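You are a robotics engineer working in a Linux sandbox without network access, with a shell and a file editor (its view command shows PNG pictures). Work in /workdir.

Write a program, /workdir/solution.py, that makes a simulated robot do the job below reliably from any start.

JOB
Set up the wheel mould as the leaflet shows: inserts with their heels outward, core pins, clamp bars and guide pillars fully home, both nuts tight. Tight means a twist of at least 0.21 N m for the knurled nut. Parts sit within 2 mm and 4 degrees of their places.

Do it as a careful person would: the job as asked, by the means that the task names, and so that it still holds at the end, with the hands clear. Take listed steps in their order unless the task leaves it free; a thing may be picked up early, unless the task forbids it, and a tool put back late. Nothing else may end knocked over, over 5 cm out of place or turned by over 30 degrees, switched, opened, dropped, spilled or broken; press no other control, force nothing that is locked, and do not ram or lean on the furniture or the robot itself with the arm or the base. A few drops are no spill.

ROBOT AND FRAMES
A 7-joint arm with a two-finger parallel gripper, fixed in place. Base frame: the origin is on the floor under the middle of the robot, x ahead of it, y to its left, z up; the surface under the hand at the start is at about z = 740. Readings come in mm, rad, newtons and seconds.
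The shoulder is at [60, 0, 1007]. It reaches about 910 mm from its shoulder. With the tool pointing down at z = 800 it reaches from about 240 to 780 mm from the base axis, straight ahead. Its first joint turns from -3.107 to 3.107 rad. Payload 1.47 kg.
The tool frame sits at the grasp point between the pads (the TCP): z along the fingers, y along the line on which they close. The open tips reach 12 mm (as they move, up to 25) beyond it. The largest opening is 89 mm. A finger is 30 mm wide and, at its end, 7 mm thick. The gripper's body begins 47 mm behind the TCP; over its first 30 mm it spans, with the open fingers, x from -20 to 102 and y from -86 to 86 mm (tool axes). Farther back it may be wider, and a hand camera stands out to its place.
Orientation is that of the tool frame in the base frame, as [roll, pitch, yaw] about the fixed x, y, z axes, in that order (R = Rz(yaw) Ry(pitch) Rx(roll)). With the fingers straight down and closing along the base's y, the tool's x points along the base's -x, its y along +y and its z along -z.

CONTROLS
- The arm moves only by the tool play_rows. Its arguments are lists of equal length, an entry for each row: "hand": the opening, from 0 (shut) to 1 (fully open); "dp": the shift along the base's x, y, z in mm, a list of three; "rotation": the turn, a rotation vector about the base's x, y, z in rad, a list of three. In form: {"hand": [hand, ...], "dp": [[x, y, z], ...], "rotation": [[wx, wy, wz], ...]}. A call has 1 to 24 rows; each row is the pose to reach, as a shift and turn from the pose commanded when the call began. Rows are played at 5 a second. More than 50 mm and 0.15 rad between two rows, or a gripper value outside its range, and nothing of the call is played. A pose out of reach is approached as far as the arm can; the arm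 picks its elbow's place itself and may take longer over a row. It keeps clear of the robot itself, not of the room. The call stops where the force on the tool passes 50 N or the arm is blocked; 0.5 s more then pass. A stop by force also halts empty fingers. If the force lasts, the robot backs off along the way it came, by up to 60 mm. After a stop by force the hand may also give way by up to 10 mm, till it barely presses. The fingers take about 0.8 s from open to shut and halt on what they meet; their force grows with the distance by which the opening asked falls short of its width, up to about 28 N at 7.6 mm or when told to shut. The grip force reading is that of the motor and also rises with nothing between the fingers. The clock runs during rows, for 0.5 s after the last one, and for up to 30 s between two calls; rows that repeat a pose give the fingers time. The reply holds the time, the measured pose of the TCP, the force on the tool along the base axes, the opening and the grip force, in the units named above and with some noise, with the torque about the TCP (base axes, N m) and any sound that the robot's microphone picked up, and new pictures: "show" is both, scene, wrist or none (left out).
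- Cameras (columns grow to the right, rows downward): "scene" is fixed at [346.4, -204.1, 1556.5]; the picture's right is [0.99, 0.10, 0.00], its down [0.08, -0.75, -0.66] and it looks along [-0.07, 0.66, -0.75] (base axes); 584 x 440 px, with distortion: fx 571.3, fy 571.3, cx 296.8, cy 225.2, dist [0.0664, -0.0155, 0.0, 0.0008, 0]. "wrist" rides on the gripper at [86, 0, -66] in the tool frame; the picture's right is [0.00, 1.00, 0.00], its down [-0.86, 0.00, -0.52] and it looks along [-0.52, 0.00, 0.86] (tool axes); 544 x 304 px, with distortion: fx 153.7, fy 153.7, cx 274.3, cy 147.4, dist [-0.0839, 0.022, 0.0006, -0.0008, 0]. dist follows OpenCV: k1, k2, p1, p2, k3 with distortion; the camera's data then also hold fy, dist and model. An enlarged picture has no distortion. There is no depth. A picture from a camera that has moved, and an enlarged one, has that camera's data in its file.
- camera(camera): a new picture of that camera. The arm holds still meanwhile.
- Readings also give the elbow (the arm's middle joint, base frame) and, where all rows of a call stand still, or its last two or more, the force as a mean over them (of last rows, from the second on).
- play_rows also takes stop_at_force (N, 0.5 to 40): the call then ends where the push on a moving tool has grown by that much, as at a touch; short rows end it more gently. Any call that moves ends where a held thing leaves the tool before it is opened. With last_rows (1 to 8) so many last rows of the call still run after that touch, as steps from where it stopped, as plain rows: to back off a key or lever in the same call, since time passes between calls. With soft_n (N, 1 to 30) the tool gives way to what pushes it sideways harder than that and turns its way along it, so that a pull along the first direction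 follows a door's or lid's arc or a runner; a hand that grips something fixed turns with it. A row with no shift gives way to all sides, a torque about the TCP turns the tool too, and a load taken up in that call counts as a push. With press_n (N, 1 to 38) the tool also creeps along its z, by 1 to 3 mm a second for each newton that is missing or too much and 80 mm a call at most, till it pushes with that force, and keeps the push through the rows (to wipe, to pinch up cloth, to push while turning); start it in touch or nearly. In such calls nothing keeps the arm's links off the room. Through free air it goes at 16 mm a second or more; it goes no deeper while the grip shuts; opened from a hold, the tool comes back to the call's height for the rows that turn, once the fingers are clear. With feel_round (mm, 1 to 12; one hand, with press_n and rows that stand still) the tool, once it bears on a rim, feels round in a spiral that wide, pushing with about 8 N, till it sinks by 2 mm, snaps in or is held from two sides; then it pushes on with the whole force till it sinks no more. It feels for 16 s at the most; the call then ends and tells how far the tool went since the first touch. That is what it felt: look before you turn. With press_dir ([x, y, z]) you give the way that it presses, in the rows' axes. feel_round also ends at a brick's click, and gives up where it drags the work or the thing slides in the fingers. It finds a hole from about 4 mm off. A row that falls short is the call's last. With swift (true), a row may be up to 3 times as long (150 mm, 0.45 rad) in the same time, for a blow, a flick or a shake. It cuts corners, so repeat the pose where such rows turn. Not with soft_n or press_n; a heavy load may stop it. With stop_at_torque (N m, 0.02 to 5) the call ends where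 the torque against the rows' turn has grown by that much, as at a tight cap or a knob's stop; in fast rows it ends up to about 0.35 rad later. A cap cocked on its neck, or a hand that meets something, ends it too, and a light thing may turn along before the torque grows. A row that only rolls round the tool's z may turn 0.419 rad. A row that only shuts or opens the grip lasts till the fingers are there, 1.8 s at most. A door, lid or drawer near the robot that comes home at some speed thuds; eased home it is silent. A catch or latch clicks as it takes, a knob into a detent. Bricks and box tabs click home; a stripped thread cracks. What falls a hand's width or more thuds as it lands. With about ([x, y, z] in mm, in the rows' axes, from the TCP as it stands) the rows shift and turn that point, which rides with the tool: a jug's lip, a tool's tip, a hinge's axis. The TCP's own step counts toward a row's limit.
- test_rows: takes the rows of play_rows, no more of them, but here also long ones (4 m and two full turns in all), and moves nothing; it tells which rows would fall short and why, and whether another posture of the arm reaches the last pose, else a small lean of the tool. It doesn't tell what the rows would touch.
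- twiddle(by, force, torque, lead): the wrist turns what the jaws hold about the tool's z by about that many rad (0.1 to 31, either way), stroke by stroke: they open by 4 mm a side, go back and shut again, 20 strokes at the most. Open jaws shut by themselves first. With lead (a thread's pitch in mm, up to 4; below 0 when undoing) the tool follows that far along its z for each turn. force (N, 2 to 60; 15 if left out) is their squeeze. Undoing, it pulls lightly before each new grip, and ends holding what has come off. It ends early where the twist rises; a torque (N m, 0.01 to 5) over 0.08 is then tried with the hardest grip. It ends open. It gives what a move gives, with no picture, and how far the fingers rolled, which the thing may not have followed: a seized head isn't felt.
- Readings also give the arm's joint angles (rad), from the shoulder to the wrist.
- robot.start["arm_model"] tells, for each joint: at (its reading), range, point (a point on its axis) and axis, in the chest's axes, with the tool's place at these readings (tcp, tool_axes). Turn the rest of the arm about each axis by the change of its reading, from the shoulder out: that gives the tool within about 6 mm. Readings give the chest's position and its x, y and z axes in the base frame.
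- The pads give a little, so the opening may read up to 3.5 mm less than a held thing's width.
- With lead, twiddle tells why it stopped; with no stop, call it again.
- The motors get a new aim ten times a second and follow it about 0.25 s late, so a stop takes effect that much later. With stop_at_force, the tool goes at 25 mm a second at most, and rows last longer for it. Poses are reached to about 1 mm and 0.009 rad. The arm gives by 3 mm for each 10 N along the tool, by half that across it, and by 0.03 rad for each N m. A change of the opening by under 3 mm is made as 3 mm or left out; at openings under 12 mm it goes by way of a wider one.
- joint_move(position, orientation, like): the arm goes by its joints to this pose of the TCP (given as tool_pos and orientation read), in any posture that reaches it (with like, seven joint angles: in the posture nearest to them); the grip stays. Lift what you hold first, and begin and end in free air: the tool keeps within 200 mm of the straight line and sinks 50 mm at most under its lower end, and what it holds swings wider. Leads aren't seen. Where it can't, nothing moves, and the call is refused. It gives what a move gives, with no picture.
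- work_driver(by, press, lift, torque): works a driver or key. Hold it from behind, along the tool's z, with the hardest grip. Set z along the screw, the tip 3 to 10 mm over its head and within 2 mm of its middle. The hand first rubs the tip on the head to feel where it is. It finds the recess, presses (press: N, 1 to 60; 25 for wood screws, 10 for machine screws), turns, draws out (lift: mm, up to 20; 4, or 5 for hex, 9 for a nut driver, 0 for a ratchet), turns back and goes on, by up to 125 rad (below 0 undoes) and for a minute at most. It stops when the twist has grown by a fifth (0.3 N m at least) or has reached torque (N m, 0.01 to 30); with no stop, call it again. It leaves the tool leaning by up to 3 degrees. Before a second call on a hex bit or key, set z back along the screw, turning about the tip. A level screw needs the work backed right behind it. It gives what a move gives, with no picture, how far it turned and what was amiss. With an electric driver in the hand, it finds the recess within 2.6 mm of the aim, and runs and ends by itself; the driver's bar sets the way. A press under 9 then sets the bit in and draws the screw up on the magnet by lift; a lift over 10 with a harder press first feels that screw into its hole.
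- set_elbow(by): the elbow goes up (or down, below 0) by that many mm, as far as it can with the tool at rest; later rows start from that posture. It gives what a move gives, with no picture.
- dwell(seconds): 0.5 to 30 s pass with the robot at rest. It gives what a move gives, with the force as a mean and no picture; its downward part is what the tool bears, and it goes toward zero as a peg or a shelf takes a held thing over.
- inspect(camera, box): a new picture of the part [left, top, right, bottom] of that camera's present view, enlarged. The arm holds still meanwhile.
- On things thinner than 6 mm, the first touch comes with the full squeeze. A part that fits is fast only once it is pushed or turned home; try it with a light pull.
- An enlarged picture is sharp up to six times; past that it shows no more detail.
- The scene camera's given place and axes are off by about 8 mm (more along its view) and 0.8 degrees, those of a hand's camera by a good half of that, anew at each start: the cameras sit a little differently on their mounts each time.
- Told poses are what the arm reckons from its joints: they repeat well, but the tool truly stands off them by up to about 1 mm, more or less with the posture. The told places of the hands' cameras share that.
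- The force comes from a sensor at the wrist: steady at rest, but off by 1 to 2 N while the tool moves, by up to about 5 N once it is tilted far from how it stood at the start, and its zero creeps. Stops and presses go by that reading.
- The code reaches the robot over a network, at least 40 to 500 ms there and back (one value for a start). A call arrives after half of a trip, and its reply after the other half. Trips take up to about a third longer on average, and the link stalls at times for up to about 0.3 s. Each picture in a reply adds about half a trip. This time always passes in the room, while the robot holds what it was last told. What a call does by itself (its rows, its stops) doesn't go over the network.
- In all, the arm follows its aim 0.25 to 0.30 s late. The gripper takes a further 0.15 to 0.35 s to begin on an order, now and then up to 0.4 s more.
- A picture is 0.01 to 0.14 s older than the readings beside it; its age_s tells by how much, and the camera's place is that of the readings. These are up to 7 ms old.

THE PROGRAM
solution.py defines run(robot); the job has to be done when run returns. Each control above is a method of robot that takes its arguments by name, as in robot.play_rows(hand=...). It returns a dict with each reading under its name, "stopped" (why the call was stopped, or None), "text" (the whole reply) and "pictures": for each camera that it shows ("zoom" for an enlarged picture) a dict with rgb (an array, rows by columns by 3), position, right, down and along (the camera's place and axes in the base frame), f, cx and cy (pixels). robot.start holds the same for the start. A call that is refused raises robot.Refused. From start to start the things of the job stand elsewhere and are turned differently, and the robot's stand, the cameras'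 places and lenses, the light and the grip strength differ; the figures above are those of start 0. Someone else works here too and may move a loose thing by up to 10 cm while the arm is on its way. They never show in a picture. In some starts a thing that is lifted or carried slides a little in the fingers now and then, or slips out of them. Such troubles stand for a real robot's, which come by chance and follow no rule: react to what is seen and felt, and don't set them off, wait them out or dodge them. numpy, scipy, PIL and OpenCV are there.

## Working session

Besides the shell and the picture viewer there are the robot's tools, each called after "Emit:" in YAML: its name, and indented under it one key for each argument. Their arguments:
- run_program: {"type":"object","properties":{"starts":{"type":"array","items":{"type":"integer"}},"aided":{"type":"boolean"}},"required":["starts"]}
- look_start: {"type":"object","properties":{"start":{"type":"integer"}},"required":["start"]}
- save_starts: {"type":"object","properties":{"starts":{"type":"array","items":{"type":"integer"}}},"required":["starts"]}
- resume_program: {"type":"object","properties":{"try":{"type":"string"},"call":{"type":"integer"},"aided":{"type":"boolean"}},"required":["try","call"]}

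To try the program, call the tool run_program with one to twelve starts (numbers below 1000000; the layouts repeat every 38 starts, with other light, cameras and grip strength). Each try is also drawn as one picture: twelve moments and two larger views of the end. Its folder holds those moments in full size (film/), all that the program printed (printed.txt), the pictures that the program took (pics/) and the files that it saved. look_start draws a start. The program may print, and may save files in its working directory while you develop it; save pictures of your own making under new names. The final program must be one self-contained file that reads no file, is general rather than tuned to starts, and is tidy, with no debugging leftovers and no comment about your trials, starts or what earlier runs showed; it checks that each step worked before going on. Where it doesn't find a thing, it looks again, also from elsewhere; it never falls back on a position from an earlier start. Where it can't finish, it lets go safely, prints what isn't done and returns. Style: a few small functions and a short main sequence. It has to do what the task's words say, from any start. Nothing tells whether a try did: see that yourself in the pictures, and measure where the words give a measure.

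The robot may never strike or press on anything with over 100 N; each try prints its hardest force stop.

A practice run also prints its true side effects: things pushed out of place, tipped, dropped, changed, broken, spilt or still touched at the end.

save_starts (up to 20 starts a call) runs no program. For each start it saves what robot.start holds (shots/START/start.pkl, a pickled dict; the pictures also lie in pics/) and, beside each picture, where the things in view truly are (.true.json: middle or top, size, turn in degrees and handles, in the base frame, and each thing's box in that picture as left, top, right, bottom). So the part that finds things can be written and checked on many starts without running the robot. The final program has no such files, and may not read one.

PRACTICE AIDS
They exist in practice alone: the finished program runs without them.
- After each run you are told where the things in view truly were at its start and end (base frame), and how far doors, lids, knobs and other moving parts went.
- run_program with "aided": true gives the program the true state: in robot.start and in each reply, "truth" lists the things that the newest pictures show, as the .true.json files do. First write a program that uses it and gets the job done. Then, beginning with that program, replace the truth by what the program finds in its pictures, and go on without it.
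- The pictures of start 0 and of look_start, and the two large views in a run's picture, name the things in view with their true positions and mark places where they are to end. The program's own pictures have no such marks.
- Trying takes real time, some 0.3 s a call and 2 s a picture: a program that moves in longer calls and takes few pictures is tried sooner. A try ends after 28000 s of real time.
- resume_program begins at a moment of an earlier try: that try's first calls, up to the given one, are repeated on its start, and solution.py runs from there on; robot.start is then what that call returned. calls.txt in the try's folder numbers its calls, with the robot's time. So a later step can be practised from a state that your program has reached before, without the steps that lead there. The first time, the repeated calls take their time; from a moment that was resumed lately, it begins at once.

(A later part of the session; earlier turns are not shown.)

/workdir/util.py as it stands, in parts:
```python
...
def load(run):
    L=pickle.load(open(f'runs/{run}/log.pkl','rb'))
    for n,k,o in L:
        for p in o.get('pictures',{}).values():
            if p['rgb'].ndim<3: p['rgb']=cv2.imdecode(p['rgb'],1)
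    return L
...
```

Emit:
run_program:
  starts: [1022,1023,1024,1025,1026,1027,1028,1029,1030,1031]

```text
start 1022: the program ran to its end; ended at 1695 s after 716 calls; force stops 0; side effects: none; picture: runs/043_start1022/film.png
truly, at the start (base frame, mm): cavity insert middle [362.0, 622.0, 753.0], turned -17.0 degrees; core pin middle [276.0, 375.0, 755.0], turned 43.0 degrees; cavity insert middle [26.0, 688.0, 753.0], turned -156.0 degrees; core pin middle [535.0, 404.0, 760.0], turned 76.0 degrees; cavity insert middle [79.0, 462.0, 753.0], turned -59.0 degrees; core pin middle [475.0, 380.0, 755.0], turned 89.0 degrees; cavity insert middle [111.0, 634.0, 753.0], turned -111.0 degrees; core pin middle [225.0, 342.0, 755.0], turned 86.0 degrees; clamp bar middle [228.0, 727.0, 746.0], turned 51.0 degrees; guide pillar middle [36.0, 550.0, 775.0], turned -23.0 degrees; clamp bar middle [390.0, 325.0, 746.0], turned 18.0 degrees; guide pillar middle [148.0, 692.0, 775.0], turned -76.0 degrees; knurled nut middle [164.0, 496.0, 747.0], turned 139.0 degrees; knurled nut middle [412.0, 438.0, 747.0], turned -88.0 degrees; mould bolster middle [288.0, 529.0, 767.0], turned -45.0 degrees
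truly, at the end (base frame, mm): cavity insert middle [243.0, 525.0, 767.0], turned 135.0 degrees; core pin middle [246.0, 523.0, 775.0], turned -1.0 degrees; cavity insert middle [281.0, 563.0, 767.0], turned 135.0 degrees; core pin middle [282.0, 486.0, 775.0], turned 152.0 degrees; cavity insert middle [322.0, 522.0, 767.0], turned -45.0 degrees; core pin middle [320.0, 524.0, 775.0], turned 164.0 degrees; cavity insert middle [284.0, 484.0, 767.0], turned -45.0 degrees; core pin middle [284.0, 561.0, 775.0], turned 42.0 degrees; clamp bar middle [243.0, 564.0, 774.0], turned 135.0 degrees; guide pillar middle [192.0, 552.0, 779.0], turned 22.0 degrees; clamp bar middle [323.0, 483.0, 774.0], turned -45.0 degrees; guide pillar middle [374.0, 495.0, 779.0], turned -129.0 degrees; knurled nut middle [325.0, 481.0, 787.0], turned 164.0 degrees; knurled nut middle [240.0, 566.0, 787.0], turned -38.0 degrees; mould bolster middle [288.0, 529.0, 767.0], turned -45.0 degrees; core pin holder middle [518.0, 444.0, 750.0], turned -49.0 degrees
Looking again, as the arm was stopped in row 5: the held thing left the tool.
Looking again, as the core pin is not where it was.
Looking again, as the arm was stopped in row 5: the held thing left the tool.
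The wheel mould is set up.

start 1023: the program ran to its end; ended at 1328 s after 675 calls; force stops 0; side effects: none; picture: runs/043_start1023/film.png
truly, at the start (base frame, mm): cavity insert middle [132.0, 508.0, 753.0], turned -108.0 degrees; core pin middle [195.0, 460.0, 755.0], turned -168.0 degrees; cavity insert middle [152.0, 683.0, 753.0], turned -118.0 degrees; core pin middle [609.0, 443.0, 755.0], turned 0.0 degrees; cavity insert middle [46.0, 726.0, 753.0], turned 138.0 degrees; core pin middle [291.0, 383.0, 755.0], turned -148.0 degrees; cavity insert middle [4.0, 532.0, 753.0], turned 114.0 degrees; core pin middle [337.0, 632.0, 755.0], turned -99.0 degrees; clamp bar middle [373.0, 343.0, 746.0], turned -137.0 degrees; guide pillar middle [105.0, 434.0, 775.0], turned -33.0 degrees; clamp bar middle [234.0, 344.0, 746.0], turned -128.0 degrees; guide pillar middle [58.0, 566.0, 775.0], turned -64.0 degrees; knurled nut middle [444.0, 490.0, 747.0], turned -37.0 degrees; knurled nut middle [244.0, 420.0, 747.0], turned 116.0 degrees; mould bolster middle [288.0, 529.0, 767.0], turned -45.0 degrees
truly, at the end (base frame, mm): cavity insert middle [284.0, 484.0, 767.0], turned -45.0 degrees; core pin middle [320.0, 524.0, 775.0], turned -123.0 degrees; cavity insert middle [322.0, 522.0, 767.0], turned -45.0 degrees; core pin middle [282.0, 486.0, 775.0], turned 75.0 degrees; cavity insert middle [281.0, 563.0, 767.0], turned 135.0 degrees; core pin middle [245.0, 523.0, 775.0], turned 167.0 degrees; cavity insert middle [243.0, 525.0, 767.0], turned 135.0 degrees; core pin middle [283.0, 561.0, 775.0], turned -144.0 degrees; clamp bar middle [323.0, 483.0, 774.0], turned -45.0 degrees; guide pillar middle [374.0,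 494.0, 779.0], turned -18.0 degrees; clamp bar middle [242.0, 564.0, 774.0], turned 135.0 degrees; guide pillar middle [192.0, 552.0, 779.0], turned -19.0 degrees; knurled nut middle [325.0, 481.0, 787.0], turned 169.0 degrees; knurled nut middle [240.0, 566.0, 787.0], turned 46.0 degrees; mould bolster middle [288.0, 529.0, 767.0], turned -45.0 degrees; core pin holder middle [462.0, 410.0, 750.0], turned -50.0 degrees
Looking again, as the arm was stopped in row 5: the held thing left the tool.
Looking again, as the arm was stopped in row 5: the held thing left the tool.
The wheel mould is set up.

start 1024: the program ran to its end; ended at 1449 s after 584 calls; force stops 0; side effects: none; picture: runs/043_start1024/film.png
truly, at the start (base frame, mm): cavity insert middle [168.0, 684.0, 753.0], turned -146.0 degrees; core pin middle [252.0, 484.0, 755.0], turned -76.0 degrees; cavity insert middle [236.0, 649.0, 753.0], turned 98.0 degrees; core pin middle [543.0, 338.0, 755.0], turned -150.0 degrees; cavity insert middle [296.0, 785.0, 753.0], turned 21.0 degrees; core pin middle [481.0, 466.0, 755.0], turned 177.0 degrees; cavity insert middle [197.0, 528.0, 753.0], turned -116.0 degrees; core pin middle [356.0, 394.0, 755.0], turned -52.0 degrees; clamp bar middle [489.0, 569.0, 746.0], turned 45.0 degrees; guide pillar middle [159.0, 598.0, 775.0], turned -41.0 degrees; clamp bar middle [293.0, 361.0, 746.0], turned -162.0 degrees; guide pillar middle [111.0, 634.0, 775.0], turned -58.0 degrees; knurled nut middle [441.0, 282.0, 747.0], turned 62.0 degrees; knurled nut middle [379.0, 322.0, 747.0], turned 87.0 degrees
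truly, at the end (base frame, mm): cavity insert middle [393.0, 522.0, 767.0], turned -45.0 degrees; core pin middle [391.0, 524.0, 775.0], turned -150.0 degrees; cavity insert middle [314.0, 524.0, 767.0], turned 135.0 degrees; core pin middle [352.0, 486.0, 775.0], turned -165.0 degrees; cavity insert middle [352.0, 563.0, 767.0], turned 135.0 degrees; core pin middle [354.0, 561.0, 775.0], turned 72.0 degrees; cavity insert middle [355.0, 484.0, 767.0], turned -45.0 degrees; core pin middle [316.0, 523.0, 775.0], turned -98.0 degrees; clamp bar middle [394.0, 482.0, 774.0], turned -45.0 degrees; guide pillar middle [445.0, 495.0, 779.0], turned -116.0 degrees; clamp bar middle [313.0, 563.0, 774.0], turned 135.0 degrees; guide pillar middle [262.0, 552.0, 779.0], turned -133.0 degrees; knurled nut middle [311.0, 566.0, 787.0], turned 27.0 degrees; knurled nut middle [396.0, 481.0, 787.0], turned 14.0 degrees; mould bolster middle [359.0, 529.0, 767.0], turned -45.0 degrees; core pin holder middle [527.0, 407.0, 750.0], turned -45.0 degrees
The wheel mould is set up.

start 1025: the program ran to its end; ended at 1408 s after 639 calls; force stops 0; side effects: none; picture: runs/043_start1025/film.png
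truly, at the start (base frame, mm): cavity insert middle [313.0, 384.0, 753.0], turned -173.0 degrees; core pin middle [416.0, 327.0, 755.0], turned -70.0 degrees; cavity insert middle [243.0, 685.0, 753.0], turned -73.0 degrees; core pin middle [464.0, 363.0, 755.0], turned 135.0 degrees; cavity insert middle [237.0, 796.0, 753.0], turned 12.0 degrees; core pin middle [257.0, 432.0, 755.0], turned 23.0 degrees; cavity insert middle [163.0, 654.0, 753.0], turned 32.0 degrees; core pin middle [374.0, 254.0, 755.0], turned 148.0 degrees; clamp bar middle [45.0, 568.0, 746.0], turned 60.0 degrees; guide pillar middle [173.0, 474.0, 775.0], turned -44.0 degrees; clamp bar middle [333.0, 293.0, 746.0], turned 130.0 degrees; guide pillar middle [64.0, 619.0, 775.0], turned -51.0 degrees; knurled nut middle [241.0, 478.0, 747.0], turned -75.0 degrees; knurled nut middle [565.0, 487.0, 747.0], turned -136.0 degrees
truly, at the end (base frame, mm): cavity insert middle [355.0, 484.0, 767.0], turned -45.0 degrees; core pin middle [354.0, 561.0, 775.0], turned 5.0 degrees; cavity insert middle [393.0, 522.0, 767.0], turned -45.0 degrees; core pin middle [391.0, 524.0, 775.0], turned 90.0 degrees; cavity insert middle [352.0, 563.0, 767.0], turned 135.0 degrees; core pin middle [316.0, 523.0, 775.0], turned -23.0 degrees; cavity insert middle [314.0, 525.0, 767.0], turned 135.0 degrees; core pin middle [353.0, 486.0, 775.0], turned 103.0 degrees; clamp bar middle [394.0, 483.0, 774.0], turned -45.0 degrees; guide pillar middle [444.0, 495.0, 779.0], turned -118.0 degrees; clamp bar middle [313.0, 563.0, 774.0], turned 135.0 degrees; guide pillar middle [262.0, 553.0, 779.0], turned -126.0 degrees; knurled nut middle [311.0, 566.0, 787.0], turned -17.0 degrees; knurled nut middle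 [396.0, 481.0, 787.0], turned 155.0 degrees; mould bolster middle [359.0, 529.0, 767.0], turned -45.0 degrees; core pin holder middle [527.0, 407.0, 750.0], turned -45.0 degrees
Looking again, as the insert is not where it was.
The wheel mould is set up.

start 1026: the program ran to its end; ended at 1302 s after 597 calls; force stops 0; side effects: none; picture: runs/043_start1026/film.png
truly, at the start (base frame, mm): cavity insert middle [216.0, 623.0, 753.0], turned -172.0 degrees; core pin middle [397.0, 193.0, 755.0], turned 119.0 degrees; cavity insert middle [179.0, 508.0, 753.0], turned 107.0 degrees; core pin middle [368.0, 271.0, 755.0], turned -170.0 degrees; cavity insert middle [135.0, 669.0, 753.0], turned -145.0 degrees; core pin middle [462.0, 200.0, 755.0], turned -81.0 degrees; cavity insert middle [59.0, 424.0, 753.0], turned 33.0 degrees; core pin middle [322.0, 164.0, 755.0], turned -140.0 degrees; clamp bar middle [125.0, 385.0, 746.0], turned 141.0 degrees; guide pillar middle [117.0, 471.0, 775.0], turned -82.0 degrees; clamp bar middle [231.0, 280.0, 746.0], turned 133.0 degrees; guide pillar middle [13.0, 466.0, 775.0], turned -10.0 degrees; knurled nut middle [283.0, 212.0, 747.0], turned 117.0 degrees; knurled nut middle [583.0, 283.0, 747.0], turned 136.0 degrees; red tape gun middle [-125.0, 702.0, 769.0], turned -25.0 degrees; shipping label middle [14.0, 799.0, 815.0], turned -45.0 degrees
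truly, at the end (base frame, mm): cavity insert middle [357.0, 416.0, 767.0], turned -45.0 degrees; core pin middle [355.0, 418.0, 775.0], turned -166.0 degrees; cavity insert middle [279.0, 419.0, 767.0], turned 135.0 degrees; core pin middle [319.0, 455.0, 775.0], turned -95.0 degrees; cavity insert middle [319.0, 378.0, 767.0], turned -45.0 degrees; core pin middle [281.0, 417.0, 775.0], turned -97.0 degrees; cavity insert middle [316.0, 457.0, 767.0], turned 135.0 degrees; core pin middle [317.0, 380.0, 775.0], turned -65.0 degrees; clamp bar middle [358.0, 377.0, 774.0], turned -45.0 degrees; guide pillar middle [227.0, 447.0, 779.0], turned -157.0 degrees; clamp bar middle [278.0, 458.0, 774.0], turned 135.0 degrees; guide pillar middle [409.0, 388.0, 779.0], turned 5.0 degrees; knurled nut middle [276.0, 460.0, 787.0], turned 170.0 degrees; knurled nut middle [361.0, 375.0, 787.0], turned -171.0 degrees; mould bolster middle [323.0, 422.0, 767.0], turned -45.0 degrees; core pin holder middle [491.0, 301.0, 750.0], turned -45.0 degrees
Looking again, as the insert is not where it was.
The wheel mould is set up.

start 1027: the program ran to its end; ended at 1141 s after 576 calls; force stops 0; side effects: none; picture: runs/043_start1027/film.png
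truly, at the start (base frame, mm): cavity insert middle [414.0, 243.0, 753.0], turned -178.0 degrees; core pin middle [585.0, 231.0, 755.0], turned -1.0 degrees; cavity insert middle [83.0, 534.0, 753.0], turned 118.0 degrees; core pin middle [563.0, 432.0, 755.0], turned 19.0 degrees; cavity insert middle [231.0, 648.0, 753.0], turned 157.0 degrees; core pin middle [515.0, 481.0, 755.0], turned -138.0 degrees; cavity insert middle [299.0, 532.0, 753.0], turned 58.0 degrees; core pin middle [546.0, 383.0, 755.0], turned 18.0 degrees; clamp bar middle [308.0, 285.0, 746.0], turned 7.0 degrees; guide pillar middle [191.0, 426.0, 775.0], turned -13.0 degrees; clamp bar middle [464.0, 150.0, 746.0], turned -3.0 degrees; guide pillar middle [122.0, 486.0, 775.0], turned -40.0 degrees; knurled nut middle [494.0, 254.0, 747.0], turned -109.0 degrees; knurled nut middle [715.0, 347.0, 747.0], turned -62.0 degrees; mould bolster middle [394.0, 423.0, 767.0], turned -45.0 degrees
truly, at the end (base frame, mm): cavity insert middle [390.0, 378.0, 767.0], turned -45.0 degrees; core pin middle [390.0, 455.0, 775.0], turned -46.0 degrees; cavity insert middle [349.0, 419.0, 767.0], turned 135.0 degrees; core pin middle [426.0, 418.0, 775.0], turned 34.0 degrees; cavity insert middle [388.0, 457.0, 767.0], turned 135.0 degrees; core pin middle [388.0, 380.0, 775.0], turned 147.0 degrees; cavity insert middle [428.0, 416.0, 767.0], turned -45.0 degrees; core pin middle [352.0, 417.0, 775.0], turned -27.0 degrees; clamp bar middle [429.0, 376.0, 774.0], turned -45.0 degrees; guide pillar middle [298.0, 447.0, 779.0], turned 33.0 degrees; clamp bar middle [348.0, 458.0, 774.0], turned 135.0 degrees; guide pillar middle [480.0, 388.0, 779.0], turned -144.0 degrees; knurled nut middle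 [431.0, 375.0, 787.0], turned -62.0 degrees; knurled nut middle [346.0, 460.0, 787.0], turned 19.0 degrees; mould bolster middle [394.0, 423.0, 767.0], turned -45.0 degrees; core pin holder middle [562.0, 301.0, 750.0], turned -45.0 degrees
The wheel mould is set up.

start 1028: the program ran to its end; ended at 1146 s after 611 calls; force stops 0; side effects: none; picture: runs/043_start1028/film.png
truly, at the start (base frame, mm): cavity insert middle [151.0, 477.0, 753.0], turned -149.0 degrees; core pin middle [267.0, 657.0, 755.0], turned 98.0 degrees; cavity insert middle [215.0, 762.0, 753.0], turned -28.0 degrees; core pin middle [646.0, 420.0, 755.0], turned -69.0 degrees; cavity insert middle [323.0, 734.0, 753.0], turned 120.0 degrees; core pin middle [570.0, 309.0, 755.0], turned 48.0 degrees; cavity insert middle [81.0, 562.0, 753.0], turned 12.0 degrees; core pin middle [608.0, 391.0, 755.0], turned -33.0 degrees; clamp bar middle [248.0, 463.0, 746.0], turned -138.0 degrees; guide pillar middle [155.0, 584.0, 775.0], turned -71.0 degrees; clamp bar middle [380.0, 337.0, 746.0], turned 111.0 degrees; guide pillar middle [88.0, 650.0, 775.0], turned -24.0 degrees; knurled nut middle [570.0, 487.0, 747.0], turned 149.0 degrees; knurled nut middle [406.0, 253.0, 747.0], turned 104.0 degrees; mould bolster middle [359.0, 529.0, 767.0], turned -45.0 degrees; core pin holder middle [527.0, 407.0, 750.0], turned -45.0 degrees
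truly, at the end (base frame, mm): cavity insert middle [355.0, 484.0, 767.0], turned -45.0 degrees; core pin middle [354.0, 561.0, 775.0], turned 143.0 degrees; cavity insert middle [393.0, 522.0, 767.0], turned -45.0 degrees; core pin middle [352.0, 486.0, 775.0], turned 7.0 degrees; cavity insert middle [352.0, 563.0, 767.0], turned 135.0 degrees; core pin middle [316.0, 523.0, 775.0], turned 33.0 degrees; cavity insert middle [314.0, 525.0, 767.0], turned 135.0 degrees; core pin middle [390.0, 524.0, 775.0], turned 42.0 degrees; clamp bar middle [394.0, 483.0, 774.0], turned -46.0 degrees; guide pillar middle [444.0, 494.0, 779.0], turned -146.0 degrees; clamp bar middle [313.0, 564.0, 774.0], turned 134.0 degrees; guide pillar middle [262.0, 553.0, 779.0], turned -99.0 degrees; knurled nut middle [396.0, 481.0, 787.0], turned 83.0 degrees; knurled nut middle [311.0, 566.0, 787.0], turned 60.0 degrees; mould bolster middle [359.0, 529.0, 767.0], turned -45.0 degrees; core pin holder middle [527.0, 407.0, 750.0], turned -45.0 degrees
The wheel mould is set up.

start 1029: the program ran to its end; ended at 1110 s after 540 calls; force stops 0; side effects: none; picture: runs/043_start1029/film.png
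truly, at the start (base frame, mm): cavity insert middle [315.0, 377.0, 753.0], turned 75.0 degrees; core pin middle [427.0, -176.0, 755.0], turned 177.0 degrees; cavity insert middle [436.0, 224.0, 753.0], turned 39.0 degrees; core pin middle [599.0, 178.0, 755.0], turned 43.0 degrees; cavity insert middle [556.0, 299.0, 753.0], turned -13.0 degrees; core pin middle [361.0, -45.0, 755.0], turned -179.0 degrees; cavity insert middle [297.0, 231.0, 753.0], turned 34.0 degrees; core pin middle [607.0, -73.0, 755.0], turned -116.0 degrees; clamp bar middle [333.0, -124.0, 746.0], turned 72.0 degrees; guide pillar middle [263.0, 172.0, 775.0], turned -88.0 degrees; clamp bar middle [318.0, 100.0, 746.0], turned -118.0 degrees; guide pillar middle [411.0, 298.0, 775.0], turned -89.0 degrees; knurled nut middle [373.0, 16.0, 747.0], turned 145.0 degrees; knurled nut middle [418.0, -101.0, 747.0], turned 79.0 degrees; mould bolster middle [478.0, 70.0, 767.0], turned -90.0 degrees; shipping label middle [525.0, 555.0, 815.0], turned -90.0 degrees
truly, at the end (base frame, mm): cavity insert middle [497.0, 99.0, 767.0], turned 90.0 degrees; core pin middle [497.0, 44.0, 775.0], turned -92.0 degrees; cavity insert middle [443.0, 41.0, 767.0], turned -90.0 degrees; core pin middle [497.0, 96.0, 775.0], turned -17.0 degrees; cavity insert middle [497.0, 41.0, 767.0], turned -90.0 degrees; core pin middle [443.0, 96.0, 775.0], turned 150.0 degrees; cavity insert middle [443.0, 99.0, 767.0], turned 90.0 degrees; core pin middle [443.0, 45.0, 775.0], turned 4.0 degrees; clamp bar middle [470.0, 127.0, 774.0], turned 90.0 degrees; guide pillar middle [514.0, -15.0, 779.0], turned -88.0 degrees; clamp bar middle [470.0, 13.0, 774.0], turned -90.0 degrees; guide pillar middle [426.0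, 155.0, 779.0], turned -59.0 degrees; knurled nut middle [470.0, 10.0, 787.0], turned -179.0 degrees; knurled nut middle [470.0, 130.0, 787.0], turned 146.0 degrees; mould bolster middle [477.0, 70.0, 767.0], turned -90.0 degrees; core pin holder middle [510.0, -135.0, 750.0], turned -90.0 degrees
The wheel mould is set up.

start 1030: the program ran to its end; ended at 1241 s after 597 calls; force stops 0; side effects: none; picture: runs/043_start1030/film.png
truly, at the start (base frame, mm): cavity insert middle [227.0, 393.0, 753.0], turned -21.0 degrees; core pin middle [428.0, 308.0, 755.0], turned -156.0 degrees; cavity insert middle [-11.0, 575.0, 753.0], turned -8.0 degrees; core pin middle [435.0, 483.0, 755.0], turned -131.0 degrees; cavity insert middle [249.0, 782.0, 753.0], turned 33.0 degrees; core pin middle [470.0, 314.0, 755.0], turned -105.0 degrees; cavity insert middle [130.0, 464.0, 753.0], turned -27.0 degrees; core pin middle [402.0, 375.0, 755.0], turned 158.0 degrees; clamp bar middle [91.0, 701.0, 746.0], turned -160.0 degrees; guide pillar middle [102.0, 581.0, 775.0], turned -59.0 degrees; clamp bar middle [334.0, 322.0, 746.0], turned -42.0 degrees; guide pillar middle [124.0, 543.0, 775.0], turned -36.0 degrees; knurled nut middle [362.0, 222.0, 747.0], turned -117.0 degrees; knurled nut middle [567.0, 386.0, 747.0], turned -47.0 degrees; core pin holder middle [456.0, 407.0, 750.0], turned -45.0 degrees; mould bolster middle [288.0, 529.0, 767.0], turned -45.0 degrees
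truly, at the end (base frame, mm): cavity insert middle [243.0, 525.0, 767.0], turned 135.0 degrees; core pin middle [320.0, 525.0, 775.0], turned -81.0 degrees; cavity insert middle [284.0, 484.0, 767.0], turned -45.0 degrees; core pin middle [281.0, 486.0, 775.0], turned -56.0 degrees; cavity insert middle [281.0, 563.0, 767.0], turned 135.0 degrees; core pin middle [246.0, 523.0, 775.0], turned -121.0 degrees; cavity insert middle [322.0, 522.0, 767.0], turned -45.0 degrees; core pin middle [283.0, 561.0, 775.0], turned -127.0 degrees; clamp bar middle [242.0, 564.0, 774.0], turned 135.0 degrees; guide pillar middle [191.0, 552.0, 779.0], turned -14.0 degrees; clamp bar middle [323.0, 483.0, 774.0], turned -45.0 degrees; guide pillar middle [374.0, 495.0, 779.0], turned -21.0 degrees; knurled nut middle [240.0, 566.0, 787.0], turned -155.0 degrees; knurled nut middle [325.0, 481.0, 787.0], turned 33.0 degrees; mould bolster middle [288.0, 529.0, 767.0], turned -45.0 degrees; core pin holder middle [456.0, 407.0, 750.0], turned -45.0 degrees
Looking again, as the clamp bar is not where it was.
The wheel mould is set up.

start 1031: the program ran to its end; ended at 1220 s after 625 calls; force stops 0; side effects: none; picture: runs/043_start1031/film.png
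truly, at the start (base frame, mm): cavity insert middle [268.0, 293.0, 753.0], turned 27.0 degrees; core pin middle [583.0, 205.0, 755.0], turned 35.0 degrees; cavity insert middle [235.0, 521.0, 753.0], turned 25.0 degrees; core pin middle [405.0, 239.0, 755.0], turned -146.0 degrees; cavity insert middle [202.0, 377.0, 753.0], turned -113.0 degrees; core pin middle [666.0, 303.0, 755.0], turned -138.0 degrees; cavity insert middle [110.0, 546.0, 753.0], turned 101.0 degrees; core pin middle [265.0, 180.0, 755.0], turned -65.0 degrees; clamp bar middle [219.0, 252.0, 746.0], turned -140.0 degrees; guide pillar middle [122.0, 322.0, 775.0], turned -58.0 degrees; clamp bar middle [493.0, 155.0, 746.0], turned -101.0 degrees; guide pillar middle [221.0, 431.0, 775.0], turned -41.0 degrees; knurled nut middle [374.0, 164.0, 747.0], turned 23.0 degrees; knurled nut middle [696.0, 340.0, 747.0], turned -127.0 degrees; core pin holder middle [527.0, 265.0, 750.0], turned -45.0 degrees; mould bolster middle [359.0, 387.0, 767.0], turned -45.0 degrees
truly, at the end (base frame, mm): cavity insert middle [352.0, 421.0, 767.0], turned 135.0 degrees; core pin middle [354.0, 419.0, 775.0], turned 20.0 degrees; cavity insert middle [393.0, 381.0, 767.0], turned -45.0 degrees; core pin middle [353.0, 345.0, 775.0], turned -71.0 degrees; cavity insert middle [355.0, 342.0, 767.0], turned -45.0 degrees; core pin middle [391.0, 383.0, 775.0], turned -63.0 degrees; cavity insert middle [314.0, 383.0, 767.0], turned 135.0 degrees; core pin middle [316.0, 381.0, 775.0], turned -109.0 degrees; clamp bar middle [313.0, 422.0, 774.0], turned 135.0 degrees; guide pillar middle [262.0, 411.0, 779.0], turned -133.0 degrees; clamp bar middle [394.0, 341.0, 774.0], turned -45.0 degrees; guide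 pillar middle [445.0, 353.0, 779.0], turned -27.0 degrees; knurled nut middle [396.0, 340.0, 787.0], turned 80.0 degrees; knurled nut middle [311.0, 424.0, 787.0], turned -166.0 degrees; mould bolster middle [359.0, 387.0, 767.0], turned -45.0 degrees; core pin holder middle [527.0, 265.0, 750.0], turned -45.0 degrees
Looking again, as the insert is not where it was.
The wheel mould is set up.
```

View /workdir/runs/043_start1022/film.png

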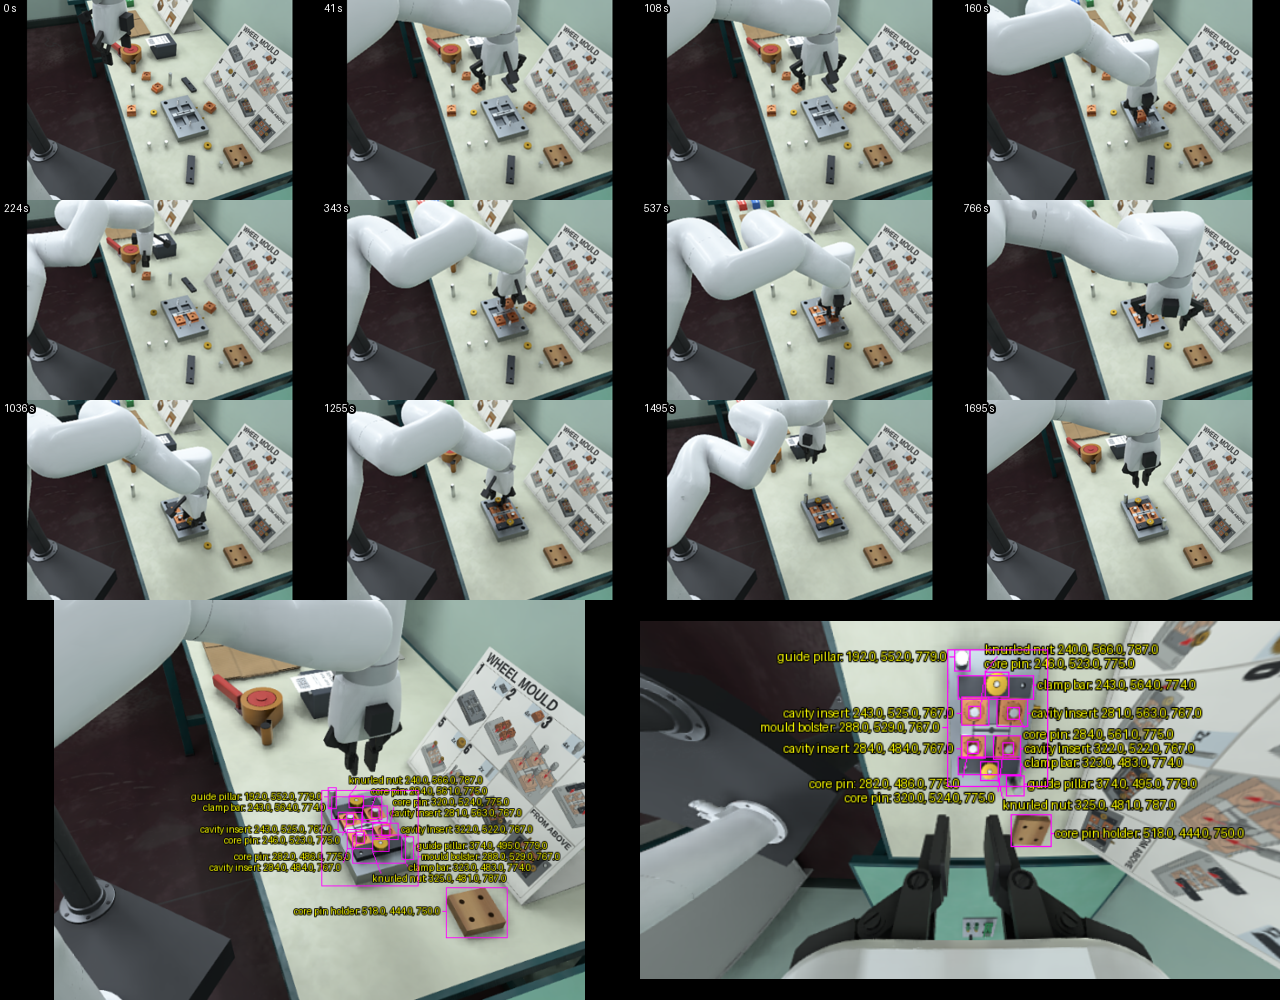

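```bash
cd /workdir; cmp solution.py runs/043_start1022/solution.py && echo same; grep -c -E "LOG|open\(|truth" solution.py; python3 - <<'E'
import json
for s in (34,35):
    for f in ('000_scene','000_wrist'):
        try: t=json.load(open(f'shots/{s}/pics/{f}.true.json'))['things']
        except Exception as e: print(s,e); continue
        print(s,f,[(x['name'],x['centre'],x['yaw']) for x in t if 'holder' in x['name']])
E
for s in 1022 1023 1024 1025 1026 1027 1028 1029 1030 1031; do echo $s twiddles $(grep -c twiddle runs/043_start$s/calls.txt); done | tr '\n' ';'
```

```text
same
0
34 [Errno 2] No such file or directory: 'shots/34/pics/000_scene.true.json'
34 [Errno 2] No such file or directory: 'shots/34/pics/000_wrist.true.json'
35 [Errno 2] No such file or directory: 'shots/35/pics/000_scene.true.json'
35 [Errno 2] No such file or directory: 'shots/35/pics/000_wrist.true.json'
1022 twiddles 12;1023 twiddles 7;1024 twiddles 7;1025 twiddles 7;1026 twiddles 10;1027 twiddles 7;1028 twiddles 6;1029 twiddles 7;1030 twiddles 7;1031 twiddles 7;
```

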